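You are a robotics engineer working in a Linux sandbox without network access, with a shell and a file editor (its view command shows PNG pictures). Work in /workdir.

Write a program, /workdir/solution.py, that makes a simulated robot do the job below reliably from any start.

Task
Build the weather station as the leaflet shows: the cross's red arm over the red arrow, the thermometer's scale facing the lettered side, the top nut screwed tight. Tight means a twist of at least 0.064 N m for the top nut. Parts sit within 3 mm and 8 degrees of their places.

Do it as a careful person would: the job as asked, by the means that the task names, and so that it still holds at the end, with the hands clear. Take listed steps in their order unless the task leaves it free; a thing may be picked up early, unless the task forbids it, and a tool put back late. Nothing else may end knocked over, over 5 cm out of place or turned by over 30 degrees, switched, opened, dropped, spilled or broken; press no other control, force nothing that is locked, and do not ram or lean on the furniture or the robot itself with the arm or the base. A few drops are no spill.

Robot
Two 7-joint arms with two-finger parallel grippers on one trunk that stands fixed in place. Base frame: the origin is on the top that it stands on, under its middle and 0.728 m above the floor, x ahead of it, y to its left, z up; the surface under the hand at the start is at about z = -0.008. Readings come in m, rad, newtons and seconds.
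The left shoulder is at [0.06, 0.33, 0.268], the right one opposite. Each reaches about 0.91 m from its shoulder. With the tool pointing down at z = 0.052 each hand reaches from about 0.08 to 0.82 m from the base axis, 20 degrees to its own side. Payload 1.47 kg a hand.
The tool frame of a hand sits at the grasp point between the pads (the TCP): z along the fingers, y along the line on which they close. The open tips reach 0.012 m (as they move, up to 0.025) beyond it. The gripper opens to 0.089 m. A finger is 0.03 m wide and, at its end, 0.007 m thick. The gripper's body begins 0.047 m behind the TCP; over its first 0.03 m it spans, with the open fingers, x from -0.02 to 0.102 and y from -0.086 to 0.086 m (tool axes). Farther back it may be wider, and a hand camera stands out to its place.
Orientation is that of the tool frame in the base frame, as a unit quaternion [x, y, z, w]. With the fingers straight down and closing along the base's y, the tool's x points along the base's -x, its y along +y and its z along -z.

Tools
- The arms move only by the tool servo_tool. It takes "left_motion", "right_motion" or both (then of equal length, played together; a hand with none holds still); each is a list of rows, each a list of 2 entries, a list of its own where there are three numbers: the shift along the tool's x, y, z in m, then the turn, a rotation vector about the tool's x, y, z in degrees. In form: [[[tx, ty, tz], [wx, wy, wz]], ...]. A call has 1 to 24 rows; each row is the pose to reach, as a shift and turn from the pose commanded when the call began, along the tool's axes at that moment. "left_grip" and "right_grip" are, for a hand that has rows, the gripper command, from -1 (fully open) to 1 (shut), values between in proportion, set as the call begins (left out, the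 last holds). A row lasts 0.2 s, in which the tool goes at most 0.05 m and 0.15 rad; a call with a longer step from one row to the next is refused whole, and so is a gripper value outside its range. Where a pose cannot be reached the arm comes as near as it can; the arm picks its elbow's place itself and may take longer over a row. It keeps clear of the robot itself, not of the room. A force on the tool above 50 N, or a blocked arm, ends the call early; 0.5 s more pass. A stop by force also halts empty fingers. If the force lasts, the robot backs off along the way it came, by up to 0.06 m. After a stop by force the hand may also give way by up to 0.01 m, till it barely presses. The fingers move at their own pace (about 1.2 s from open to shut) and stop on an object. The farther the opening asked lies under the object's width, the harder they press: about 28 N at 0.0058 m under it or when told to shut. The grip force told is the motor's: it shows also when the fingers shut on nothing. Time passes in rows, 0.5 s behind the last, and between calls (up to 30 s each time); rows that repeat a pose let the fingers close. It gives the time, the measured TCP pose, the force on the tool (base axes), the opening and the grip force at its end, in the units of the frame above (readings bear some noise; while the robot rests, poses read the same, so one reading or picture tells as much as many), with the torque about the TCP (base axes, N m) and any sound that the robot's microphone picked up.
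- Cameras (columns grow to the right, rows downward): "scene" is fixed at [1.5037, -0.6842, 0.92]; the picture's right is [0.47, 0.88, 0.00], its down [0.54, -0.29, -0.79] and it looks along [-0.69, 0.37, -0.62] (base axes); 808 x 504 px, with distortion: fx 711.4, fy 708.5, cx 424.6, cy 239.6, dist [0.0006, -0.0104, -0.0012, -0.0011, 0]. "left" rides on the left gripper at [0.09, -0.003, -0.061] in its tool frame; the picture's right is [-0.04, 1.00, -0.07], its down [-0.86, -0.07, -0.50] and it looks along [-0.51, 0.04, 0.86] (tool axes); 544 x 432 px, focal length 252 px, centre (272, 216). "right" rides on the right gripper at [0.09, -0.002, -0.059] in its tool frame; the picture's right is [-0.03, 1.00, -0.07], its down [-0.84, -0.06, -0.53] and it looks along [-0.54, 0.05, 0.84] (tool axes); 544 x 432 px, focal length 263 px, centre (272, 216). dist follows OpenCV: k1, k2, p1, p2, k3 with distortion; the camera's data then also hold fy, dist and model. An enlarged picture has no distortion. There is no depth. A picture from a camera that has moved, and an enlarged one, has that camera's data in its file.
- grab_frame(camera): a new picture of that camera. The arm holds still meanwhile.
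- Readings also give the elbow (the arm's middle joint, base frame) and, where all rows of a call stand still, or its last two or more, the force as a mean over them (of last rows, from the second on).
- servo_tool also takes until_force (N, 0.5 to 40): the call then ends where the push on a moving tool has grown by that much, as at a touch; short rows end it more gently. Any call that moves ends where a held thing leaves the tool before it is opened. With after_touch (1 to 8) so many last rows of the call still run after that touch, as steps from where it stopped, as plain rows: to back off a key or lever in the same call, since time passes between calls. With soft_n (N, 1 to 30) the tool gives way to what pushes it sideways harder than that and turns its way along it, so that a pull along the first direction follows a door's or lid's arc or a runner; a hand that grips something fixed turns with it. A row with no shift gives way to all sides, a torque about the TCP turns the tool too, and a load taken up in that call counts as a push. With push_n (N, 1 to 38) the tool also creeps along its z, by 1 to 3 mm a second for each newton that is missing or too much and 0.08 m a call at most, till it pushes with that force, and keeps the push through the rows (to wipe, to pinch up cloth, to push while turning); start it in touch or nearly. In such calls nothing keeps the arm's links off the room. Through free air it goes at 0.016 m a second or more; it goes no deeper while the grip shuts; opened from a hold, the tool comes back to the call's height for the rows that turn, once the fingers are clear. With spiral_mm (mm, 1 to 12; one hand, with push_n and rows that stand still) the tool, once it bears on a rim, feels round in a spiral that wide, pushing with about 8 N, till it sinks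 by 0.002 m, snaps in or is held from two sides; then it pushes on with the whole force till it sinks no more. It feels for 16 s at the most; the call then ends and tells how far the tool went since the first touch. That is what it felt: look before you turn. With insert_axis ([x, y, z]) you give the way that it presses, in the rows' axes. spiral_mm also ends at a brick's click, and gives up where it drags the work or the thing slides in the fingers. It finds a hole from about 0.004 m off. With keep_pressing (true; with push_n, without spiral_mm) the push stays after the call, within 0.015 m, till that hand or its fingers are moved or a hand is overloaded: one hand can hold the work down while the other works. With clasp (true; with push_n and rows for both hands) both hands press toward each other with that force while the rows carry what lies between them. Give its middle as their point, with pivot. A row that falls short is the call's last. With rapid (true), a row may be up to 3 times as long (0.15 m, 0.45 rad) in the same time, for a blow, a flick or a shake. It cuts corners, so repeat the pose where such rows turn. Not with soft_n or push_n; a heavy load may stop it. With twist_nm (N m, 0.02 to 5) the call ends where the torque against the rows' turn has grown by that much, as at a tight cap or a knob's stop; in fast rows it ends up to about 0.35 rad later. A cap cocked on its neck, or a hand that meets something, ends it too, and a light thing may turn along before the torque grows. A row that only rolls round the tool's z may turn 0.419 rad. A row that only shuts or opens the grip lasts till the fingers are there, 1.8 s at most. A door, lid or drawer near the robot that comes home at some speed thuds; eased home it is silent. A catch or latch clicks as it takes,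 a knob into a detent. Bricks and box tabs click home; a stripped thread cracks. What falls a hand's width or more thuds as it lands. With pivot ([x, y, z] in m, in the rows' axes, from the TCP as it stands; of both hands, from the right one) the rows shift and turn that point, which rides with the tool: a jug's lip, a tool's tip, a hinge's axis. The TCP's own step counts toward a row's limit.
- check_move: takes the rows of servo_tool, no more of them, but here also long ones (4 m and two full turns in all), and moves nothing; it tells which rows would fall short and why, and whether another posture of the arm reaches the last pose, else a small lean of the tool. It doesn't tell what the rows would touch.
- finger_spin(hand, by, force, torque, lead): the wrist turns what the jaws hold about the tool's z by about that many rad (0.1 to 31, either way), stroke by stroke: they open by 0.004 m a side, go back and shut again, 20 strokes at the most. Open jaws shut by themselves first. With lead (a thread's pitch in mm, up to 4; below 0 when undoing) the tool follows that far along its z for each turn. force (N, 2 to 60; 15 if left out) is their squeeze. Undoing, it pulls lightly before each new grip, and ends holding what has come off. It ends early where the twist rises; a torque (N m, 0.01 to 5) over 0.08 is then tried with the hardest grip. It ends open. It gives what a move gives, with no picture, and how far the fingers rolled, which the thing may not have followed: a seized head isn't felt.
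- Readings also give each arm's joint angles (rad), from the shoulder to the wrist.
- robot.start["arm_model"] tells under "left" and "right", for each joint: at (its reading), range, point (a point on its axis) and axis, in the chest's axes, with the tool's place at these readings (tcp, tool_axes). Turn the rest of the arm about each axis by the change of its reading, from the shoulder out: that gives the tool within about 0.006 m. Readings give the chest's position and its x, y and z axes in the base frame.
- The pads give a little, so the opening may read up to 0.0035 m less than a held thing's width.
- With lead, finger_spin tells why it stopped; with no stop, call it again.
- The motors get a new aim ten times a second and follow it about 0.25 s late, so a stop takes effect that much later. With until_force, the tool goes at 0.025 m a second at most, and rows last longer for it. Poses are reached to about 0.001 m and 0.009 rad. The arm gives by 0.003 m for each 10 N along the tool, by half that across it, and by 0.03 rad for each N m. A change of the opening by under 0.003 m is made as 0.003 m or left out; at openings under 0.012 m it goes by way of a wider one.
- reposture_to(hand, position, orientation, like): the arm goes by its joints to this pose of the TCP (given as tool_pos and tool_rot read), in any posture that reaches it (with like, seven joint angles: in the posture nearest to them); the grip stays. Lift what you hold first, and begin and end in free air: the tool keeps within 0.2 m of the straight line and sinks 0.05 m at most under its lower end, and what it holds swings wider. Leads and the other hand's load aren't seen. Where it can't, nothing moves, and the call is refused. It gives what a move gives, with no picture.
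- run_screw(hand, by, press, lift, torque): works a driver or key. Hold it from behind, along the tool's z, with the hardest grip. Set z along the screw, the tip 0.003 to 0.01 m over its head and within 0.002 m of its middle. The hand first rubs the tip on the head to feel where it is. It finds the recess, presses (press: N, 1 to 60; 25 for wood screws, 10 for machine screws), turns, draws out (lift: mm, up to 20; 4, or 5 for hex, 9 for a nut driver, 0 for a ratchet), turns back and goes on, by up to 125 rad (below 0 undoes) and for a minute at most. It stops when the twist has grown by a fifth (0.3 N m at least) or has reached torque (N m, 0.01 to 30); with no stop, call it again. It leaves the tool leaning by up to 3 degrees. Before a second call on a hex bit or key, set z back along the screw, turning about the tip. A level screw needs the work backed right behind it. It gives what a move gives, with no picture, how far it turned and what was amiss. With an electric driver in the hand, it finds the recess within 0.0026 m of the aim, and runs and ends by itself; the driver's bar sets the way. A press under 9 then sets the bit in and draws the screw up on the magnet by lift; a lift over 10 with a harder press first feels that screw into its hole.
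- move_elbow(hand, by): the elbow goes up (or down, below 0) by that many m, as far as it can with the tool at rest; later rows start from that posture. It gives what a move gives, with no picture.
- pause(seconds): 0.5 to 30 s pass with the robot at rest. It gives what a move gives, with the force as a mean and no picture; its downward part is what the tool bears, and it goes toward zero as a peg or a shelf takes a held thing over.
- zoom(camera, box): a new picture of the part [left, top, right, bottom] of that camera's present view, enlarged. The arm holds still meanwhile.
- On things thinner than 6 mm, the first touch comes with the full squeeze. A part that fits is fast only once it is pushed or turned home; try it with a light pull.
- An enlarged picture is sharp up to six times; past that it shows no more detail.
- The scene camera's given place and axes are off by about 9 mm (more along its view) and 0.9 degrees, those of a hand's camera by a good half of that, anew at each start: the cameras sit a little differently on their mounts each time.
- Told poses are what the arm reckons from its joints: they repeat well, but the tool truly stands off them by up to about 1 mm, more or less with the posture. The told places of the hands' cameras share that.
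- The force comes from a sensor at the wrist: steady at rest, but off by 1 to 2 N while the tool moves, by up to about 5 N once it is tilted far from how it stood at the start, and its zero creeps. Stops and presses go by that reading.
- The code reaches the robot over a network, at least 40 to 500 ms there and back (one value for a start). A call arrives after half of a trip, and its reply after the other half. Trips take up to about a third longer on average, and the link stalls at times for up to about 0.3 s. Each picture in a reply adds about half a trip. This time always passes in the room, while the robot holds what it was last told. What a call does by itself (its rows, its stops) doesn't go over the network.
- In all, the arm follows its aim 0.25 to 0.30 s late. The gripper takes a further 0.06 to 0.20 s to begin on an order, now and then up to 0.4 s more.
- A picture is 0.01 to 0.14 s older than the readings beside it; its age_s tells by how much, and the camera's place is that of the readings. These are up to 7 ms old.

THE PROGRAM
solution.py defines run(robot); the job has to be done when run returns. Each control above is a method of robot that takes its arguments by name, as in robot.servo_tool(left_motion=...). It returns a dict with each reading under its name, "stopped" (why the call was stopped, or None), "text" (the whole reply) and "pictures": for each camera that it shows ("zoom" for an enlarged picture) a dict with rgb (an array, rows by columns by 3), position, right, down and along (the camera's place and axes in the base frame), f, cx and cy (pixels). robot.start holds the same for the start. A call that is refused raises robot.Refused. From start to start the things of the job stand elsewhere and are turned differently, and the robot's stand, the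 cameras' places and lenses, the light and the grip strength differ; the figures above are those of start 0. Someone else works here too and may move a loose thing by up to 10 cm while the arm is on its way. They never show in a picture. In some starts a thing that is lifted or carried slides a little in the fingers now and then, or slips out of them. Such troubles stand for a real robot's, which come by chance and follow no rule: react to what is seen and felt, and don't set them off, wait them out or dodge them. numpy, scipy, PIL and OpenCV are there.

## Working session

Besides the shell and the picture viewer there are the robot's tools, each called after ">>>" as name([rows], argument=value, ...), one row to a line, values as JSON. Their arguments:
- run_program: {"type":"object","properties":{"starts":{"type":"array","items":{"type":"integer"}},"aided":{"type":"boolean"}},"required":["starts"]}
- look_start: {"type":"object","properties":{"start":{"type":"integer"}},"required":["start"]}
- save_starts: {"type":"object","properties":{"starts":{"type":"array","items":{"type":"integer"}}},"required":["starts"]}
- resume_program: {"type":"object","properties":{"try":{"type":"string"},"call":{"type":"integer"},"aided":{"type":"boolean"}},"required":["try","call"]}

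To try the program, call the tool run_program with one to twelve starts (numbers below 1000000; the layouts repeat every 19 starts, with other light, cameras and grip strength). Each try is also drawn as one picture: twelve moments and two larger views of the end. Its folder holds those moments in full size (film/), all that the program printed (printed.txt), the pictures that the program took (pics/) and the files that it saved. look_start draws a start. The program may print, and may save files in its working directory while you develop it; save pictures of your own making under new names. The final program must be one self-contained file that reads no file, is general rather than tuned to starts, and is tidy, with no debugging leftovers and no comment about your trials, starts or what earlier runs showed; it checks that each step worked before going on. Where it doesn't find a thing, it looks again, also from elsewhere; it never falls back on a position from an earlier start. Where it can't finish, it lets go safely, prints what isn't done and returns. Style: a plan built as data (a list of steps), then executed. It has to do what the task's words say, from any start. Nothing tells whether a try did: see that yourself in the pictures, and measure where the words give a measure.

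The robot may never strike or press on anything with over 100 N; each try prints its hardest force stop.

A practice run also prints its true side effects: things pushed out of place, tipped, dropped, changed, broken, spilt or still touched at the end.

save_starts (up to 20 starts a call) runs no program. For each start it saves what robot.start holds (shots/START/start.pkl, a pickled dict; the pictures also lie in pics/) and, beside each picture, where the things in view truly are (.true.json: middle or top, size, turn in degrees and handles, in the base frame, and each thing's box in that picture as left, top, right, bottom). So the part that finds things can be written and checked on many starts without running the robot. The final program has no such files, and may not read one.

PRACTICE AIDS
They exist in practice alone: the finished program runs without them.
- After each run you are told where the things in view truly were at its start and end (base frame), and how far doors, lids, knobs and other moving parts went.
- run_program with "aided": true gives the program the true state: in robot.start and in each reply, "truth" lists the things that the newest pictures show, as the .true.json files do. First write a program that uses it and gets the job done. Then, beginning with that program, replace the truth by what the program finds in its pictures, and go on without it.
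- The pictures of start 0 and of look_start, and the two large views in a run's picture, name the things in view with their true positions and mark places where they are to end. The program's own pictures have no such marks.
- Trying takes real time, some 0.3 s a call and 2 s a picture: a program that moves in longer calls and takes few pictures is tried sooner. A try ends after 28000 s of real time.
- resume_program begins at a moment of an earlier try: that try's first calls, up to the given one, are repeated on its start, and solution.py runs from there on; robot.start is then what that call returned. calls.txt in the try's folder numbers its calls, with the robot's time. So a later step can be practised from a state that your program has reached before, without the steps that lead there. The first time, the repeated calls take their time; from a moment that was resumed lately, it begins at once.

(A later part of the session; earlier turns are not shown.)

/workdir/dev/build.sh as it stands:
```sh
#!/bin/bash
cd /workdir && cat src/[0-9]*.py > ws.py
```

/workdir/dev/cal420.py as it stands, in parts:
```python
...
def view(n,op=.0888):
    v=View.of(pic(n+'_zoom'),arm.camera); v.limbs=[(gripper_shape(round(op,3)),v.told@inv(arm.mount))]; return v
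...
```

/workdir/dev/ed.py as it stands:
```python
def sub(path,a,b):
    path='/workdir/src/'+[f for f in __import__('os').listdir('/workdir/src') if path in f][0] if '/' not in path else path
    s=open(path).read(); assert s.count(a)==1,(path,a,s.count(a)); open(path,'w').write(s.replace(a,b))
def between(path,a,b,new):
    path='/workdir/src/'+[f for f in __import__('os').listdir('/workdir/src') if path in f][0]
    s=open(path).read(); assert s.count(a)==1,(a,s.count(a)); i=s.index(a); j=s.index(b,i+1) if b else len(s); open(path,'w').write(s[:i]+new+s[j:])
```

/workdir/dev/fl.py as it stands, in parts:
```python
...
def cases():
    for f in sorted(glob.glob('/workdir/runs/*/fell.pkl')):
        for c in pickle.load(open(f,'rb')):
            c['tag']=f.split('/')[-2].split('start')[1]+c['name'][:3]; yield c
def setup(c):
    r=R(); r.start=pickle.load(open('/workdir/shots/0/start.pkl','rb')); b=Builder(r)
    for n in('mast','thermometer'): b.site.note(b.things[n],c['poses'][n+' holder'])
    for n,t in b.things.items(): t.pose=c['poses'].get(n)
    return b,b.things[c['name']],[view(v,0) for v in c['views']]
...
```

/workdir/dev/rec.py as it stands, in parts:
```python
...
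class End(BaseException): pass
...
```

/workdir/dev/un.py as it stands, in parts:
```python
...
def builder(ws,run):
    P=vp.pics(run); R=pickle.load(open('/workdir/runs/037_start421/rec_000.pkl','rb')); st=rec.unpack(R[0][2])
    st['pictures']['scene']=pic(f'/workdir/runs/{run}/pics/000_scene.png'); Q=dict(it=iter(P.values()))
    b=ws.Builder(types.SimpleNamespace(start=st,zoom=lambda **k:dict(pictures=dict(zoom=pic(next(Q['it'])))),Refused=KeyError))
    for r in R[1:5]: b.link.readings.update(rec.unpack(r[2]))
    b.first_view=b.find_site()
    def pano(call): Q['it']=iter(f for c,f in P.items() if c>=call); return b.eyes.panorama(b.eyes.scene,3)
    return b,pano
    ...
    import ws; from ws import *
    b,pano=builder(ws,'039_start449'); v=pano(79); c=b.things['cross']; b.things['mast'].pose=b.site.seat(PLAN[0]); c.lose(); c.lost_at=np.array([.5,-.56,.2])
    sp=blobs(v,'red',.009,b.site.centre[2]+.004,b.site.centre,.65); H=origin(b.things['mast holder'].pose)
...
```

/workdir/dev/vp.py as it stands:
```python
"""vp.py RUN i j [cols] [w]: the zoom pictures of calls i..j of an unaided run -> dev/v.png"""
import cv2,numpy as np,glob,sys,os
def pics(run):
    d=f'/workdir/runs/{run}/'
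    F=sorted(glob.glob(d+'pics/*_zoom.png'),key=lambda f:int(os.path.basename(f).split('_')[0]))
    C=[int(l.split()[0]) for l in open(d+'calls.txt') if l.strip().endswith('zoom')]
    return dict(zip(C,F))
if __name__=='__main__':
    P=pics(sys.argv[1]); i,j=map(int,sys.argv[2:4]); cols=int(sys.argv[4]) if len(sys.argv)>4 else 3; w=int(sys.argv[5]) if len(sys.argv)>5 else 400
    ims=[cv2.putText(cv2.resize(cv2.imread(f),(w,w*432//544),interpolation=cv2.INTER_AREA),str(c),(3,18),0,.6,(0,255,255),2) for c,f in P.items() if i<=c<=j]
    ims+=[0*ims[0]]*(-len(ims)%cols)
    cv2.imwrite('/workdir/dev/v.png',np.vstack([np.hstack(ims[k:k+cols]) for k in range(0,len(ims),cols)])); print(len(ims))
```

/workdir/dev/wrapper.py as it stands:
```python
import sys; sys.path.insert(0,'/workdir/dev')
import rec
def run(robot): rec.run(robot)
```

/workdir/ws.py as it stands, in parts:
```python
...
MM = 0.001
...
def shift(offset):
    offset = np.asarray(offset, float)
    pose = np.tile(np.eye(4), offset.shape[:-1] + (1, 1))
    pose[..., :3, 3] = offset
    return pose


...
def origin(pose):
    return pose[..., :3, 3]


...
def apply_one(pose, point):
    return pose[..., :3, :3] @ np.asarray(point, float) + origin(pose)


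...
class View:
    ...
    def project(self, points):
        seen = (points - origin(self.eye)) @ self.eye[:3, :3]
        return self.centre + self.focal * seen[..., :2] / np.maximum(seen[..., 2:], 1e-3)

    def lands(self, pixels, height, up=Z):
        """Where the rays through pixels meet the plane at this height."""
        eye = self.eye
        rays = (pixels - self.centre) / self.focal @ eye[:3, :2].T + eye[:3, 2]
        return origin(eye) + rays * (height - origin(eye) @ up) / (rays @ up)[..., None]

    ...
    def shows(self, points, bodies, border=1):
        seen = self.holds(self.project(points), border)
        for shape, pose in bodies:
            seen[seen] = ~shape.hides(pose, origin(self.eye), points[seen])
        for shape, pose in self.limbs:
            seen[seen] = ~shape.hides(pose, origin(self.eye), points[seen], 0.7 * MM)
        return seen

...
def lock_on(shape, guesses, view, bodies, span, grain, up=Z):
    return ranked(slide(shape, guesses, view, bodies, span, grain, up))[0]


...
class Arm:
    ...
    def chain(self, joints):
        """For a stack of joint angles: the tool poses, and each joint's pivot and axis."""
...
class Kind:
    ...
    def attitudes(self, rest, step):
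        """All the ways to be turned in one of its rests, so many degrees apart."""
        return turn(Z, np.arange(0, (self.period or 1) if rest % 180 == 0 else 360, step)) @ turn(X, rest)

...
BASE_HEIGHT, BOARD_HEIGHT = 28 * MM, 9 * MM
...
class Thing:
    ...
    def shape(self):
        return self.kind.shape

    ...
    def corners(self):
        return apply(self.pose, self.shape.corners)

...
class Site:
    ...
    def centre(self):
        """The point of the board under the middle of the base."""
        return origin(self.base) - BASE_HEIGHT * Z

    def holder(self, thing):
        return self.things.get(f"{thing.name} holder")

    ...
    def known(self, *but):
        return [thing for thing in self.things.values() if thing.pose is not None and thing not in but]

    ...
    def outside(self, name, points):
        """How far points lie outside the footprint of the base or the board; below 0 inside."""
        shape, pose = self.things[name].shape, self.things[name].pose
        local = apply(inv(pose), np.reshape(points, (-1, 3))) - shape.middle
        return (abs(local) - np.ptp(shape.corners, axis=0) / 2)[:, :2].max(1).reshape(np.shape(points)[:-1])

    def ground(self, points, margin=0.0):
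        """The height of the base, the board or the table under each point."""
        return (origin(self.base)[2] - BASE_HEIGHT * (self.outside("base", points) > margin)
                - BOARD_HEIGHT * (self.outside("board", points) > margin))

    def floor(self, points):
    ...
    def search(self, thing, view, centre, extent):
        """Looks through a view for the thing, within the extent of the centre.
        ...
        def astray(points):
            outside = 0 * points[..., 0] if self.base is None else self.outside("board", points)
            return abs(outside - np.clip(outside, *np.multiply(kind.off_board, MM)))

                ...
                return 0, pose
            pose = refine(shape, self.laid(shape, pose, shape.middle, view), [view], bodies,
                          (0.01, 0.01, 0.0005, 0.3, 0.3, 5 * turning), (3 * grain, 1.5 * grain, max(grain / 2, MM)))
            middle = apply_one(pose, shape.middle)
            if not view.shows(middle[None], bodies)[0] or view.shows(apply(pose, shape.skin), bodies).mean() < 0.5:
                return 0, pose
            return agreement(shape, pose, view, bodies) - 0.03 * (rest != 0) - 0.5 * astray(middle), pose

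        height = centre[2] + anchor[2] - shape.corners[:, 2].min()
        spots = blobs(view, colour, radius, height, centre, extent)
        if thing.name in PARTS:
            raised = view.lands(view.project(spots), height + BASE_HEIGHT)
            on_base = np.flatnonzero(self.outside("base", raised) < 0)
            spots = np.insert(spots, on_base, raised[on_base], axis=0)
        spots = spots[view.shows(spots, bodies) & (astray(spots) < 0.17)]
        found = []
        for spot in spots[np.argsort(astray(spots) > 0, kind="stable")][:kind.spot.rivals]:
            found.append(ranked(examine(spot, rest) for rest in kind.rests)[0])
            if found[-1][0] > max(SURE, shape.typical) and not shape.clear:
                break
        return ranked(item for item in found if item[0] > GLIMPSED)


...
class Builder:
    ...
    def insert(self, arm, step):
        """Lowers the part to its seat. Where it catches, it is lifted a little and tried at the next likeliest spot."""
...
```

```bash
cd /workdir; cp ws.py /tmp/ws_old.py; cat > /tmp/e.py <<'E'
from ed import *
sub('60','''        """The height of the base, the board or the table under each point."""
        return (origin(self.base)[2] - BASE_HEIGHT * (self.outside("base", points) > margin)
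                - BOARD_HEIGHT * (self.outside("board", points) > margin))
''','''        """The height of what is under each point: the table, the board, the base or a holder that is done with."""
        slabs = [self.things["board"], self.things["base"]]
        slabs += [self.holder(thing) for thing in self.known() if thing.fitted and thing.kind.holder]
        return np.max([np.where(self.outside(slab.name, points) > margin, self.centre[2] - BOARD_HEIGHT,
                                slab.corners[:, 2].max()) for slab in slabs], axis=0)
''')
sub('60','''            on_base = np.flatnonzero(self.outside("base", raised) < 0)
            spots = np.insert(spots, on_base, raised[on_base], axis=0)
        spots = spots[view.shows(spots, bodies) & (astray(spots) < 0.17)]
        found = []
        for spot in spots[np.argsort(astray(spots) > 0, kind="stable")][:kind.spot.rivals]:
''','''            perched = np.flatnonzero(self.ground(raised) > centre[2] + 0.01)
            spots = np.insert(spots, perched, raised[perched], axis=0)
        spots = spots[view.shows(spots, bodies) & (astray(spots) < 0.17)]
        spots = spots[np.argsort(astray(spots) > 0, kind="stable")][:kind.spot.rivals]
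        if thing.lost_at is not None and view.camera.name == "scene":
            spots = itertools.chain(spots, map(scour, kind.rests))
        found = []
        for spot in spots:
''')
sub('60','''        height = centre[2] + anchor[2] - shape.corners[:, 2].min()
''','''        def scour(rest):
            """The spot that goes with the best fit of the whole outline, anywhere near where the thing was lost."""
            guesses = shift(np.append(thing.lost_at[:2], height)) @ kind.attitudes(rest, 6) @ shift(-shape.middle)
            return apply_one(lock_on(shape, guesses, view, [], 0.15, max(shape.radius / 32, MM))[1], anchor)

        height = centre[2] + anchor[2] - shape.corners[:, 2].min()
''')
E
dev/py /tmp/e.py; bash dev/build.sh; sed -i "s/b.things\['mast'\].pose=b.site.seat(PLAN\[0\]);/b.things['mast'].pose=b.site.seat(PLAN[0]); b.things['mast'].fitted=True;/" dev/un.py; dev/py un.py
```

```text
6 [-0.015  0.002  0.   ] [False]
36 [ 0.019 -0.022  0.   ] [False]
[(np.float64(0.8), [0.033, 0.016, -0.004], 0), (np.float64(0.75), [0.032, 0.016, -0.004], 0), (np.float64(0.41), [0.014, 0.187, -0.004], 0)] 17.905911922454834
```

```bash
cd /workdir; cat > dev/sf2.py <<'E'
"""scour alone on fallen cases"""
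from fl import *
import ws
ws.blobs=lambda *a:np.zeros((0,3))
for c in list(cases())[int(sys.argv[1])::2]:
    b,th,V=setup(c); t=c['truth']; t0=time.time(); th.lost_at=np.add(t['centre'],(.05,-.06,.2)); th.pose=None
    v=view(c['scene'],0); f=b.site.search(th,v,origin(b.site.base)-.028*Z,.65)
    print(c['tag'],t['tilt'],*[f"{s:.2f}/{norm(v.lands(v.project(apply_one(p,th.shape.middle)),t['centre'][2])-t['centre'])*1e3:.0f}" for s,p in f[:3]],f'{time.time()-t0:.0f}s',end='; ',flush=True)
E
export OMP_NUM_THREADS=1 OPENBLAS_NUM_THREADS=1; (timeout 570 dev/py sf2.py 0 > /tmp/l0.txt 2>&1 &  timeout 570 dev/py sf2.py 1 > /tmp/l1.txt 2>&1; wait); cat /tmp/l0.txt /tmp/l1.txt
```

```text
101mas 0 0.87/0 1s; 101low 90 0.93/2 5s; 101nut 0 0.97/1 1s; 101fun 58 0.75/2 0.75/2 0.73/1 7s; 110cro 0 0.83/1 6s; 110van 0 0.86/2 0.86/2 0.86/2 11s; 110nut 0 0.97/3 1s; 110the 90 0.94/6 0.63/145 6s; 112cro 21 0.75/1 0.71/0 6s; 97cro 0 0.81/2 0.71/9 6s; 97van 90 0.82/12 0.82/13 0.82/13 10s; 97rot 17 0.81/23 0.76/22 1s; 97tub 70 0.42/1 0.39/144 4s; 97the 90 0.93/1 0.54/76 0.42/101 10s; 101cro 30 0.53/8 0.46/3 7s; 101van 0 0.92/1 3s; 101tub 65 0.42/7 4s; 101the 90 0.71/1 0.64/38 0.60/60 10s; 110low 90 0.90/3 1s; 110rot 18 0.85/6 0.85/6 2s; 110fun 0 0.98/4 1s; 112mas 0 0.80/1 1s; 97mas 0 0.81/1 0s; 97low 90 0.89/0 1s; 97upp 180 0.95/1 0s; 97nut 90 0.90/2 1s; 97fun 58 0.94/1 1s; 
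```

```bash
cd /workdir; cp solution.py dev/solution_038.py; cat > solution.py <<'E'
import sys; sys.path.insert(0,'/workdir/dev')
import rec
def cap(ws,S):
    n=[0]
    def count(*a,**k):
        n[0]+=1
        if n[0]>1200: raise rec.End()
    S['hook'](ws.Link,'call',None,count)
def run(robot): rec.run(robot,patch=cap)
E
cp solution.py dev/wrapper.py
```

```text
(no output)
```

>>> run_program(starts=[446,447,449,452,455], aided=true)

```text
start 446: the program ran to its end; ended at 1316 s after 519 calls; force stops 0; side effects: none; picture: runs/040_start446/film.png
truly, at the start (base frame, m): mast middle [0.416, -0.548, 0.079], turned 7.0 degrees; direction cross middle [0.448, -0.675, 0.007], turned -149.0 degrees; spacer middle [0.618, -0.438, 0.007], turned -24.0 degrees; wind vane middle [0.651, -0.74, 0.012], turned -143.0 degrees; spacer middle [0.551, 0.095, -0.002], turned -109.0 degrees; wind cup rotor middle [0.667, 0.01, 0.013], turned -10.0 degrees; rain tube middle [0.6, -0.201, 0.037], turned -56.0 degrees; rain funnel middle [0.571, -0.065, 0.015], turned -12.0 degrees; thermometer middle [0.42, -0.153, 0.048], turned -91.0 degrees; top nut middle [0.303, -0.079, -0.002], turned 12.0 degrees; leaflet middle [0.25, -0.326, 0.123], turned 89.0 degrees; weather station base middle [0.508, -0.349, 0.013], turned 89.0 degrees; grey work board middle [0.528, -0.349, 0.005], turned 89.0 degrees; orange t-shirt middle [0.301, 0.245, 0.001], its own corners (two of the hem, then the upper outer ends) [[0.274, 0.355, 0.004], [0.349, 0.353, -0.002], [0.367, 0.274, 0.0], [0.238, 0.274, 0.001]], the middle of its top edge [0.297, 0.356, 0.0], 28% lying open
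truly, at the end (base frame, m): mast middle [0.508, -0.349, 0.085], turned -4.0 degrees; direction cross middle [0.508, -0.349, 0.077], turned 88.0 degrees; spacer middle [0.508, -0.348, 0.093], turned -11.0 degrees; wind vane middle [0.507, -0.349, 0.114], turned -123.0 degrees; spacer middle [0.508, -0.349, 0.125], turned -173.0 degrees; wind cup rotor middle [0.518, -0.359, 0.147], turned -48.0 degrees; rain tube middle [0.507, -0.454, 0.047], turned -127.0 degrees; rain funnel middle [0.507, -0.454, 0.09], turned -71.0 degrees; thermometer middle [0.509, -0.243, 0.054], turned 89.0 degrees; top nut middle [0.508, -0.349, 0.159], turned 11.0 degrees; leaflet middle [0.25, -0.326, 0.123], turned 89.0 degrees
10 placed; 1 troubles; The weather station is built.

start 447: the program ran to its end; ended at 1039 s after 384 calls; force stops 0; side effects: none; picture: runs/040_start447/film.png
truly, at the start (base frame, m): mast middle [0.52, -0.53, 0.079], turned 105.0 degrees; direction cross middle [0.6, -0.686, 0.008], turned 12.0 degrees; spacer middle [0.721, -0.247, 0.008], turned 0.0 degrees; wind vane middle [0.766, -0.589, 0.013], turned 123.0 degrees; spacer middle [0.689, -0.056, 0.008], turned 52.0 degrees; wind cup rotor middle [0.591, 0.102, 0.014], turned 104.0 degrees; rain tube middle [0.41, 0.002, 0.037], turned -71.0 degrees; rain funnel middle [0.449, 0.122, 0.006], turned 47.0 degrees; thermometer middle [0.452, -0.14, 0.049], turned -80.0 degrees; top nut middle [0.418, -0.166, 0.008], turned 128.0 degrees; leaflet middle [0.291, -0.387, 0.124], turned 108.0 degrees; weather station base middle [0.574, -0.317, 0.014], turned 100.0 degrees; grey work board middle [0.594, -0.314, 0.005], turned 100.0 degrees
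truly, at the end (base frame, m): mast middle [0.574, -0.317, 0.085], turned 99.0 degrees; direction cross middle [0.574, -0.317, 0.078], turned 100.0 degrees; spacer middle [0.575, -0.317, 0.094], turned -4.0 degrees; wind vane middle [0.574, -0.317, 0.115], turned 100.0 degrees; spacer middle [0.575, -0.317, 0.126], turned 32.0 degrees; wind cup rotor middle [0.579, -0.303, 0.148], turned 71.0 degrees; rain tube middle [0.592, -0.421, 0.047], turned 146.0 degrees; rain funnel middle [0.592, -0.421, 0.09], turned -18.0 degrees; thermometer middle [0.556, -0.214, 0.055], turned 100.0 degrees; top nut middle [0.574, -0.317, 0.159], turned -111.0 degrees; leaflet middle [0.291, -0.387, 0.124], turned 108.0 degrees
10 placed; 0 troubles; The weather station is built.

start 449: the program ran to its end; ended at 882 s after 349 calls; force stops 0; side effects: none; picture: runs/040_start449/film.png
truly, at the start (base frame, m): mast middle [0.451, -0.605, 0.079], turned -88.0 degrees; direction cross middle [0.42, -0.7, 0.008], turned 102.0 degrees; spacer middle [0.619, -0.476, 0.008], turned 13.0 degrees; wind vane middle [0.705, -0.723, 0.013], turned 73.0 degrees; spacer middle [0.408, -0.142, 0.008], turned 109.0 degrees; wind cup rotor middle [0.602, -0.057, 0.014], turned -168.0 degrees; rain tube middle [0.471, 0.047, 0.028], turned -3.0 degrees; rain funnel middle [0.678, -0.182, 0.015], turned -126.0 degrees; thermometer middle [0.436, -0.21, 0.049], turned -88.0 degrees; top nut middle [0.498, -0.118, 0.008], turned -83.0 degrees; leaflet middle [0.24, -0.31, 0.123], turned 85.0 degrees; weather station base middle [0.533, -0.402, 0.014], turned 92.0 degrees; grey work board middle [0.553, -0.401, 0.005], turned 92.0 degrees; orange t-shirt middle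 [0.298, 0.181, 0.002], its own corners (two of the hem, then the upper outer ends) [[0.267, 0.29, 0.004], [0.342, 0.291, -0.002], [0.364, 0.213, 0.0], [0.234, 0.208, 0.002]], the middle of its top edge [0.29, 0.292, 0.0], 28% lying open
truly, at the end (base frame, m): mast middle [0.533, -0.402, 0.085], turned -91.0 degrees; direction cross middle [0.533, -0.402, 0.078], turned 89.0 degrees; spacer middle [0.534, -0.402, 0.126], turned 13.0 degrees; wind vane middle [0.534, -0.402, 0.115], turned 29.0 degrees; spacer middle [0.533, -0.401, 0.094], turned 65.0 degrees; wind cup rotor middle [0.521, -0.394, 0.148], turned 147.0 degrees; rain tube middle [0.538, -0.507, 0.047], turned -125.0 degrees; rain funnel middle [0.538, -0.507, 0.09], turned -168.0 degrees; thermometer middle [0.529, -0.297, 0.055], turned 92.0 degrees; top nut middle [0.533, -0.402, 0.159], turned -124.0 degrees; leaflet middle [0.24, -0.31, 0.123], turned 85.0 degrees
10 placed; 1 troubles; The weather station is built.

start 452: the program ran to its end; ended at 980 s after 366 calls; force stops 0; side effects: none; picture: runs/040_start452/film.png
truly, at the start (base frame, m): mast middle [0.344, -0.166, 0.084], turned 75.0 degrees; direction cross middle [0.321, -0.348, 0.013], turned -88.0 degrees; spacer middle [0.624, -0.101, 0.013], turned 69.0 degrees; wind vane middle [0.538, -0.33, 0.018], turned 16.0 degrees; spacer middle [0.527, 0.282, 0.013], turned 61.0 degrees; wind cup rotor middle [0.633, 0.281, 0.019], turned -24.0 degrees; rain tube middle [0.389, 0.459, 0.033], turned 142.0 degrees; rain funnel middle [0.645, 0.119, 0.02], turned -93.0 degrees; thermometer middle [0.442, 0.216, 0.054], turned -104.0 degrees; top nut middle [0.546, 0.374, 0.013], turned 83.0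 degrees; orange t-shirt middle [0.421, 0.631, 0.007], its own corners (two of the hem, then the upper outer ends) [[0.421, 0.744, 0.009], [0.494, 0.724, 0.004], [0.493, 0.643, 0.005], [0.367, 0.675, 0.007]], the middle of its top edge [0.444, 0.74, 0.005], 28% lying open; weather station base middle [0.481, 0.005, 0.019], turned 76.0 degrees; grey work board middle [0.5, 0.0, 0.01], turned 76.0 degrees
truly, at the end (base frame, m): mast middle [0.481, 0.005, 0.09], turned 162.0 degrees; direction cross middle [0.481, 0.005, 0.083], turned 73.0 degrees; spacer middle [0.481, 0.005, 0.131], turned 81.0 degrees; wind vane middle [0.481, 0.006, 0.12], turned 58.0 degrees; spacer middle [0.481, 0.005, 0.099], turned 36.0 degrees; wind cup rotor middle [0.487, -0.007, 0.153], turned -62.0 degrees; rain tube middle [0.454, -0.097, 0.052], turned 9.0 degrees; rain funnel middle [0.455, -0.098, 0.095], turned -167.0 degrees; thermometer middle [0.507, 0.107, 0.06], turned 75.0 degrees; top nut middle [0.481, 0.005, 0.164], turned 43.0 degrees
10 placed; 1 troubles; The weather station is built.

start 455: the program ran to its end; ended at 1327 s after 527 calls; force stops 0; side effects: none; picture: runs/040_start455/film.png
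truly, at the start (base frame, m): mast middle [0.426, -0.236, 0.08], turned -172.0 degrees; direction cross middle [0.427, -0.381, 0.009], turned -87.0 degrees; spacer middle [0.687, -0.008, 0.009], turned -69.0 degrees; wind vane middle [0.64, -0.311, 0.014], turned 151.0 degrees; spacer middle [0.471, 0.177, 0.009], turned -161.0 degrees; wind cup rotor middle [0.612, 0.257, 0.015], turned -169.0 degrees; rain tube middle [0.472, 0.318, 0.038], turned -3.0 degrees; rain funnel middle [0.351, 0.332, 0.013], turned -126.0 degrees; thermometer middle [0.426, 0.159, 0.05], turned -90.0 degrees; top nut middle [0.451, 0.417, 0.0], turned 88.0 degrees; weather station base middle [0.516, -0.036, 0.015], turned 90.0 degrees; grey work board middle [0.536, -0.036, 0.006], turned 90.0 degrees; leaflet middle [0.221, 0.026, 0.125], turned 94.0 degrees; orange t-shirt middle [0.304, 0.555, 0.003], its own corners (two of the hem, then the upper outer ends) [[0.276, 0.665, 0.005], [0.352, 0.664, 0.0], [0.37, 0.585, 0.001], [0.241, 0.585, 0.003]], the middle of its top edge [0.3, 0.667, 0.001], 28% lying open
truly, at the end (base frame, m): mast middle [0.514, -0.036, 0.086], turned -94.0 degrees; direction cross middle [0.514, -0.036, 0.079], turned 86.0 degrees; spacer middle [0.515, -0.036, 0.095], turned -89.0 degrees; wind vane middle [0.514, -0.036, 0.116], turned 175.0 degrees; spacer middle [0.515, -0.036, 0.127], turned 178.0 degrees; wind cup rotor middle [0.501, -0.03, 0.149], turned 159.0 degrees; rain tube middle [0.511, -0.141, 0.048], turned -50.0 degrees; rain funnel middle [0.511, -0.141, 0.091], turned 17.0 degrees; thermometer middle [0.518, 0.069, 0.056], turned 88.0 degrees; top nut middle [0.514, -0.036, 0.16], turned 24.0 degrees; orange t-shirt middle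 [0.304, 0.555, 0.003], its own corners (two of the hem, then the upper outer ends) [[0.276, 0.665, 0.005], [0.352, 0.664, 0.0], [0.37, 0.585, 0.001], [0.241, 0.585, 0.003]], the middle of its top edge [0.3, 0.667, 0.001], 28% lying open
10 placed; 6 troubles; The weather station is built.
```

```bash
cd /workdir; for s in 446 447 452; do echo "## $s"; sed -n '/=== step thermometer/,$p' runs/040_start$s/out.txt | cut -c1-230 | head -45; done; grep Trouble runs/040_*/out.txt | cut -c1-140
```

```text
## 446
[ 477 t1228 c172] === step thermometer
[ 478 t1228 c173] scale scene back ERR(-3.6 0.5 0.4) yaw2 tilt0/0
[ 480 t1233 c173] scale right None ERR(-3.6 0.5 0.4) yaw2 tilt0/0
[ 482 t1237 c173] scale right None ERR(-3.6 0.5 0.4) yaw2 tilt0/0
[ 484 t1240 c173] scale right back ERR(-3.6 0.5 0.4) yaw2 tilt0/0
[ 487 t1244 c173] swivel right [-0.084  0.274] [ 0.658 -0.564] (-0.4 0.1 -0.1)
[ 490 t1254 c173] scale right scale ERR(-3.6 0.5 0.4) yaw2 tilt0/0
[ 490 t1254 c174] plan thermometer ('right', 0, [26.49, 0.4, 0.1, -115.9, 0.05, 0.12], 0.026, 't0 c2')
[ 494 t1266 c174] track thermometer holder 0.96 (3.5 -0.0 0.5) (0.1 -0.2 -0.8) 
[ 495 t1266 c174] track thermometer 0.95 (3.6 -2.3 -0.0) (-1.4 -0.4 -0.7) ERR(-0.3 -0.7 0.3) yaw1 tilt1/0
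[ 497 t1270 c174] track thermometer 0.93 (1.0 1.8 -0.1) (1.0 -0.6 -0.4) ERR(0.2 0.3 0.3) yaw1 tilt1/0
[ 504 t1287 c175] base 0.96 (0.0 0.0 0.0) (0.0 0.0 0.0) ERR(0.1 0.4 0.4) yaw1 tilt0/0
[ 506 t1287 c175] load thermometer 0.93 (-1.3 0.2 0.1) (-0.0 -0.0 0.0) ERR(0.4 -0.6 -0.6) yaw0 tilt0/0 w 0.0081 21.6
[ 508 t1291 c175] socket base (0.9 0.0 -0.1) (-0.0 0.0 -0.1) ERR(1.1 0.4 0.3) yaw1 tilt0/0
      touches (-0.1 -0.6 -18.0)
[ 513 t1305 c175] letgo thermometer l0 t0 ERR(0.8 -0.9 0.3) yaw1 tilt0/0
[ 515 t1307 c175] seated thermometer 0.96 (-1.0 1.6 0.0) (0.8 0.9 -0.3) ERR(0.1 0.3 0.3) yaw1 tilt1/0
[ 516 t1307 c175] scale scene scale ERR(0.1 0.3 0.3) yaw1 tilt1/0
The thermometer is in its place.
[ 519 t1316 c176] swivel right [ 0.044 -0.319] [ 0.468 -0.529] (0.1 -0.1 -0.2)
The weather station is built.
## 447
[ 331 t929 c67] === step thermometer
[ 332 t929 c67] scale scene back ERR(1.8 -1.7 -0.1) yaw1 tilt1/0
[ 334 t934 c67] scale right None ERR(1.8 -1.7 -0.1) yaw1 tilt1/0
[ 337 t942 c67] scale right back ERR(1.8 -1.7 -0.1) yaw1 tilt1/0
[ 339 t946 c67] scale right None ERR(1.8 -1.7 -0.1) yaw1 tilt1/0
[ 341 t951 c67] scale right scale ERR(1.8 -1.7 -0.1) yaw1 tilt1/0
[ 341 t951 c68] plan thermometer ('right', 0, [25.45, 0.44, 0.1, -104.26, 0.75, 0.69], 0.026, 't0 c2')
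[ 345 t958 c68] swivel right [0.346 0.513] [ 1.175 -0.26 ] (-0.1 0.0 0.3)
[ 349 t970 c68] track thermometer holder 0.97 (-1.1 1.5 0.3) (0.0 0.2 0.1) 
[ 350 t970 c68] track thermometer 0.92 (-1.3 5.4 0.0) (1.3 -0.7 -2.4) ERR(-0.1 2.7 -0.1) yaw-1 tilt2/0
[ 352 t974 c68] track thermometer 0.96 (1.5 -4.4 -0.1) (-2.5 -1.1 1.2) ERR(0.6 0.2 -0.2) yaw-0 tilt1/0
[ 359 t992 c69] base 1.00 (0.0 0.0 0.0) (0.0 -0.0 -0.0) ERR(0.8 -0.2 0.1) yaw-0 tilt0/0
[ 361 t992 c69] load thermometer 0.94 (-2.2 -0.2 0.2) (-0.0 -0.2 -0.0) ERR(-0.3 -2.5 -1.2) yaw-0 tilt1/1 w 0.008 25.3
[ 363 t997 c69] socket base (0.0 -0.2 0.2) (0.0 -0.0 -0.0) ERR(0.8 -0.5 0.3) yaw-0 tilt0/0
      touches (-0.8 -0.1 -1.6) (1.3 -0.9 -0.6) (0.4 -0.2 -0.7) (-1.4 0.8 -18.6)
[ 377 t1026 c69] letgo thermometer l0 t0 ERR(0.1 -1.4 -0.3) yaw-0 tilt0/0
[ 379 t1028 c69] seated thermometer 0.97 (-1.2 0.8 0.0) (0.5 0.4 -0.3) ERR(-0.2 0.4 0.3) yaw-0 tilt1/0
[ 380 t1028 c69] scale scene scale ERR(-0.2 0.4 0.3) yaw-0 tilt1/0
The thermometer is in its place.
[ 384 t1039 c70] swivel right [-0.162 -0.199] [ 0.459 -0.527] (-0.5 -0.3 0.1)
The weather station is built.
## 452
[ 330 t910 c93] === step thermometer
[ 331 t910 c93] scale scene back ERR(-1.3 2.1 -1.2) yaw2 tilt1/0
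[ 333 t917 c94] scale left scale ERR(-1.3 2.1 -1.2) yaw2 tilt1/0
[ 333 t917 c94] plan thermometer ('left', 0, [-16.36, 0.4, 0.1, -85.55, -0.12, 0.53], 0.026, 't0 c2')
[ 336 t923 c94] track thermometer holder 0.96 (0.7 -0.4 0.2) (-0.0 -0.3 -0.0) 
[ 337 t923 c94] track thermometer 0.95 (1.6 -2.9 0.1) (-1.0 -0.3 -2.4) ERR(0.1 0.0 -1.2) yaw-0 tilt1/0
[ 339 t927 c94] track thermometer 0.92 (0.4 1.8 -0.1) (1.0 -0.2 -0.0) ERR(0.4 1.0 -1.3) yaw-0 tilt0/0
[ 346 t944 c95] base 0.96 (0.0 0.0 0.0) (-0.0 -0.0 0.0) ERR(0.1 0.0 -1.2) yaw1 tilt0/0
[ 348 t944 c95] load thermometer 0.94 (-0.4 -0.7 -0.0) (-0.1 0.3 0.0) ERR(-0.9 -2.3 -1.1) yaw-0 tilt0/0 w 0.0081 28.0
[ 350 t948 c95] socket base (-0.4 -0.7 -0.2) (-0.0 -0.0 -0.2) ERR(-0.3 -0.7 -1.4) yaw1 tilt0/0
      touches (-0.5 0.6 -1.1) (0.7 -1.0 0.7) (-0.5 0.2 -17.6)
[ 361 t970 c95] letgo thermometer l0 t0 ERR(-0.4 -1.4 -1.1) yaw0 tilt0/0
[ 363 t972 c95] seated thermometer 0.95 (-0.5 1.0 0.0) (0.7 0.7 -1.4) ERR(-0.1 -0.5 -1.4) yaw-1 tilt1/0
[ 364 t972 c95] scale scene scale ERR(-0.1 -0.5 -1.4) yaw-1 tilt1/0
The thermometer is in its place.
[ 366 t980 c96] swivel left [-0.079 -0.244] [ 0.485 -0.527] (0.3 0.1 -0.4)
The weather station is built.
runs/040_start446/out.txt:Trouble: the right arm did not get through: stopped in row 8 (right hand): the held thing left the tool; the comma
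runs/040_start449/out.txt:Trouble: the lower spacer has moved in the fingers
runs/040_start452/out.txt:Trouble: the lower spacer was not where it had been
runs/040_start455/out.txt:Trouble: the funnel has to be taken another way
runs/040_start455/out.txt:Trouble: there is no clear way for the right arm
runs/040_start455/out.txt:Trouble: there is no clear way for the right arm
runs/040_start455/out.txt:Trouble: the funnel did not go home
runs/040_start455/out.txt:Trouble: the funnel has to be taken anew
runs/040_start455/out.txt:Trouble: the left arm did not get through: stopped in row 5 (left hand): the held thing left the tool; the command
```

```bash
cd /workdir; grep zoom runs/039_start447/calls.txt | tail -32 | awk '{printf $1" "}'; dev/py vp.py 039_start447 385 600 6 270
```

```text
331 333 355 359 361 368 369 370 372 400 401 403 406 408 410 418 419 421 428 429 430 432 478 479 480 482 570 571 572 574 590 591 24
```

View /workdir/dev/v.png

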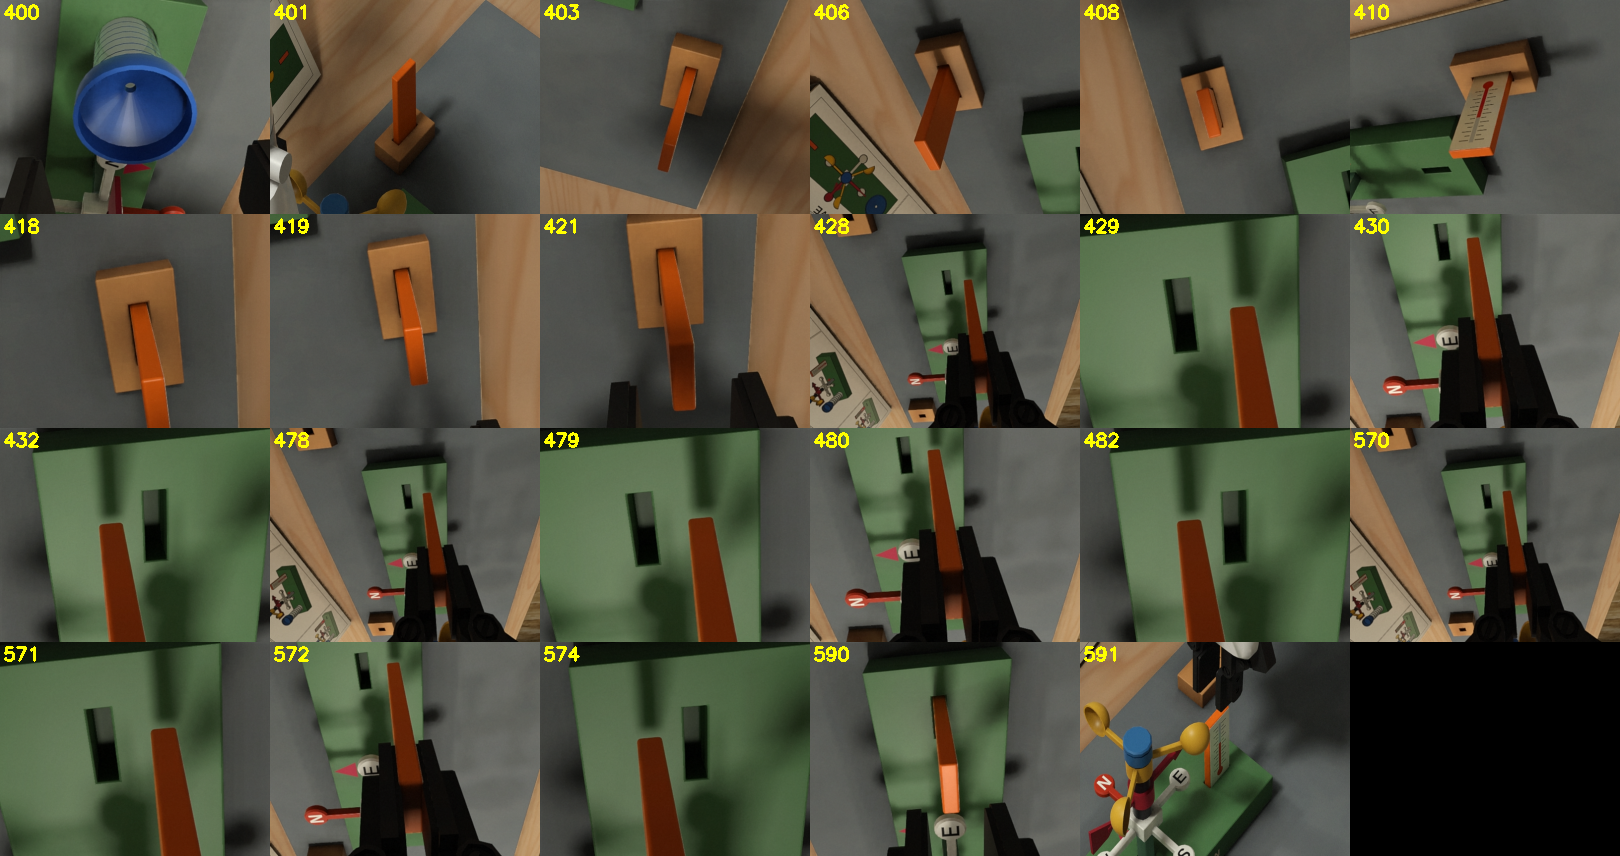

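```bash
cd /workdir; grep zoom runs/039_start452/calls.txt | awk '$1>270{printf $1" "}'; dev/py vp.py 039_start452 296 420 7 230
```

```text
272 276 278 285 286 287 289 299 300 302 305 306 308 315 316 317 320 321 322 324 331 335 338 340 343 345 351 352 353 355 401 402 403 406 407 408 410 553 555 557 559 563 565 568 573 574 575 576 577 578 579 580 581 583 585 588 593 596 598 602 604 607 610 611 612 613 615 617 619 621 622 623 624 627 629 632 636 637 638 639 646 649 651 655 658 660 665 666 667 668 670 672 675 678 679 680 681 683 685 688 689 693 695 697 699 703 705 708 713 714 715 716 717 718 719 720 721 723 725 728 731 733 736 742 745 747 751 752 753 754 759 762 764 769 770 771 772 776 778 781 784 786 789 793 794 795 796 798 801 803 811 814 816 821 827 831 833 841 842 843 845 852 857 859 863 865 869 871 873 874 35
```

View /workdir/dev/v.png

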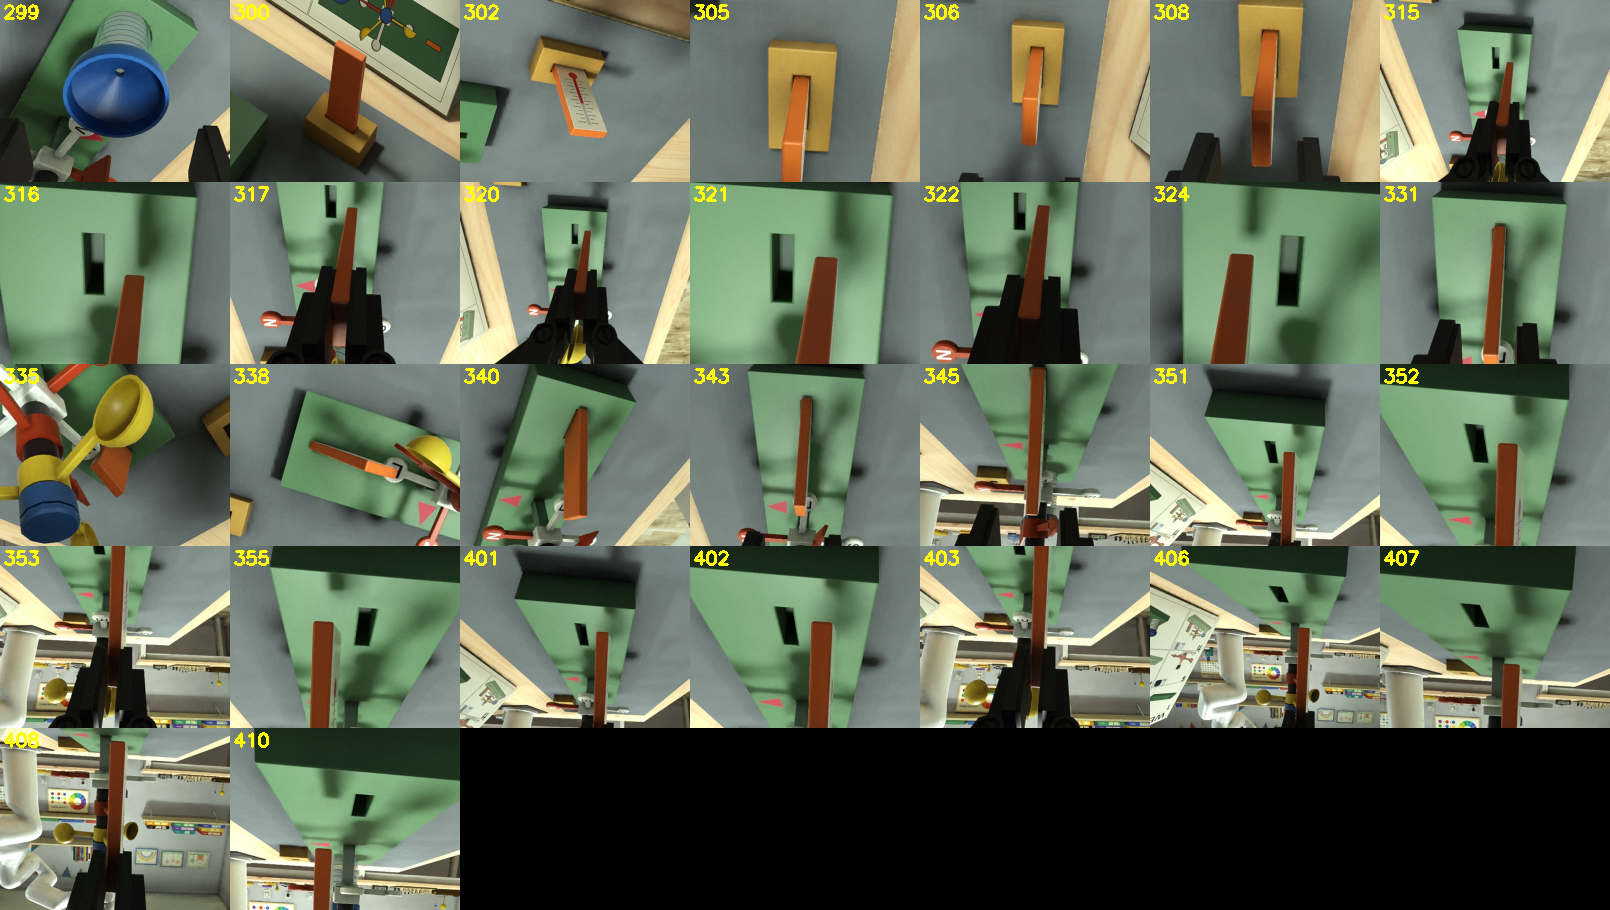

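```bash
cd /workdir; cat solution.py | tail -3; diff <(cat src/[0-9]*.py) ws.py && echo same; grep -n "THERMOMETER" -A2 src/20_shapes.py | head -20; cat src/10_geometry.py | grep -A1 "^def " | grep -v "^--" | cut -c1-130; cat dev/exp7.py; grep -h " load " runs/0{25,29,32,34,37,40}_*/out.txt | awk '{gsub(/[()]/," "); print}' | python -c "
import sys,re
for l in sys.stdin:
    m=re.search(r'load (.*?) (\d\.\d\d) +(\S+) (\S+) (\S+) +(\S+) (\S+) (\S+) +(.*)',l)
    if m and (max(abs(float(x)) for x in m.groups()[2:5])>3.5 or abs(float(m[7]))>2.5): print(' '.join(l.split()[3:])[:130])
"
```

```text
        if n[0]>1200: raise rec.End()
    S['hook'](ws.Link,'call',None,count)
def run(robot): rec.run(robot,patch=cap)
same
164:THERMOMETER = Shape([("orange", block((-15, 15), (-4, 4), (0, 90)))],
165-                    [(apply(turn(X, 90), rectangle((-15, 15), (0, 90), 4)), -Y, "cream"),
166-                     (apply(turn(X, 90), circle(4, 4, y=25.5, sides=8)), -Y, "red")])
167:THERMOMETER_HOLDER = Shape([("amber", block((-30, 30), (-18, 18), (-4, 13)))])
168-
169-
def shift(offset):
    offset = np.asarray(offset, float)
def twist(rotvec):
    rotvec = np.asarray(rotvec, float)
def turn(axis, degrees):
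    return twist(np.multiply.outer(np.radians(degrees), axis))
def about(point, rotation):
    """The rotation taken about a point instead of the origin."""
def wobbles(degrees):
    """The 27 turns by plus, minus or none of so many degrees about each axis."""
def nudge(vector):
    """The pose of a shift (first three numbers) and a rotation vector (last three)."""
def origin(pose):
    return pose[..., :3, 3]
def axes_of(pose):
    return pose[..., :3, :3]
def apply(pose, points):
    return np.asarray(points) @ np.swapaxes(pose[..., :3, :3], -1, -2) + origin(pose)[..., None, :]
def apply_one(pose, point):
    return pose[..., :3, :3] @ np.asarray(point, float) + origin(pose)
def lowest_point(pose, points):
    return (pose[..., 2, :3] @ points.T).min(-1) + pose[..., 2, 3]
def rotvec_of(pose):
    return Rotation.from_matrix(pose[..., :3, :3]).as_rotvec()
def heading(vector):
    return np.degrees(np.arctan2(vector[..., 1], vector[..., 0]))
def lean(pose):
    """Degrees between the pose's z and the vertical."""
def tilt(tool):
    """Degrees between the tool's z and straight down."""
def levelled(pose, point=(0, 0, 0), leans=(0,)):
    """The pose turned about one of its points until it has the nearest of the leans."""
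def wrap(degrees, period=360):
    return (degrees + period / 2) % period - period / 2
def unit(vectors):
    return vectors / np.maximum(norm(vectors, axis=-1, keepdims=True), 1e-12)
def blend(first, second, share):
    """The pose that lies this share of the way from the first to the second."""
"""practice: put parts into awkward poses first, then let the program recover.  todo: {part: 'drop' | [leans...]}"""
import sys; sys.path.insert(0,'/workdir/dev')
import rec, numpy as np, os
from dataclasses import replace
def make(todo,only=None):
  def patch(ws,S):
    if only: ws.PLAN[:]=[s for s in ws.PLAN if s.part in only]
    ws.ATTEMPTS=8
    o=ws.Builder.persist; Z=ws.Z
    def spoil(b,st):
        th=b.things[st.part]; how=todo[st.part]; rng=np.random.default_rng(int(abs(th.pose[0,3])*1e6))
        if how in('drop','drag'):
            t=b.site.plan_relay(th); b.grasp(th,t); arm=t.arm; b.lift(arm)
            for k in range(20):
                p=ws.apply_one(b.site.base,(rng.choice([-1,1])*rng.uniform(.1,.25),rng.uniform(-.06,.06),rng.uniform(.13,.2)+.08*(st.part=='mast')))
                pol=arm.to_polar(ws.shift(p)@ws.DOWNWARD); pol[3]=rng.uniform(-60,60); pol[4:]=rng.choice([-1,1])*rng.uniform(20,45),rng.uniform(-25,10)
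                if arm.postures(arm.from_polar(pol)[None])[1][0]>1 and b.site.route(arm,arm.from_polar(pol)) is not None and b.site.room(arm,arm.from_polar(pol)[None],.088,b.site.obstacles(arm,th))[1][0]>.035: break
            b.travel(arm,arm.from_polar(pol)); b.let_go(arm).lose(); b.link.call('pause',seconds=2)
            if how=='drag': b.locate(st); b.drag(th)
        else:
            for L in how:
                b.locate(st); kind=th.kind; th.kind=replace(kind,leans=(L,))
                try:
                    t=b.site.plan_relay(th)
                    if not t:
                        b.site.daring=1; t=b.site.plan_relay(th)
                    if not t: print('CANNOT SPOIL',L); break
                    b.grasp(th,t); b.lift(t.arm); pr=b.site.plan_relay; b.site.plan_relay=lambda th:ws.Transfer(0,0,0,0,rng.uniform(0,9))
                    try: b.set_down(t.arm)
                    finally: del b.site.plan_relay
                finally: th.kind=kind
                if th.pose is not None: th.lose()
    def persist(b,task,*a):
        if a and a[0].part in todo:
            try: b.site.daring=0; spoil(b,a[0])
            except ws.Trouble as e: print('SPOIL FAILED',e); b.recover()
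            print('SPOILT',a[0].part)
        return o(b,task,*a)
    ws.Builder.persist=persist
  return patch
def start(): return int(os.getcwd().split('start')[-1])
c262] load rotor 0.91 1.7 0.2 0.5 0.0 5.7 -0.7 ERR -0.3 -1.5 1.6 yaw0 tilt5/5 w 0.022 25.8
load tube 0.85 0.1 -0.4 10.6 0.0 0.5 -0.0 ERR -0.1 -0.8 1.2 yaw0 tilt1/1 w 0.0388 16.7
c142] load cross 0.75 0.4 0.1 -0.4 -0.0 4.1 -0.0 ERR -0.3 0.5 0.9 yaw-1 tilt4/1 w 0.0258 27.8
c312] load cross 0.56 1.3 1.0 -8.4 -0.0 19.8 -0.0 ERR 2.2 -1.6 6.9 yaw-0 tilt20/1 w 0.026 25.9
c169] load thermometer 0.85 -3.8 0.4 1.9 -0.1 -0.6 0.0 ERR 0.8 -3.3 -2.9 yaw0 tilt1/2 w 0.008 27.9
c92] load thermometer 0.90 -1.2 -0.4 4.4 -0.1 0.3 0.0 ERR -0.3 -1.6 -0.7 yaw0 tilt0/1 w 0.0081 28.0
c43] load lower spacer 0.79 -10.9 0.4 0.2 -0.0 0.0 -0.0 ERR -0.3 -1.1 -0.5 yaw0 tilt1/1 w 0.0166 13.9
```

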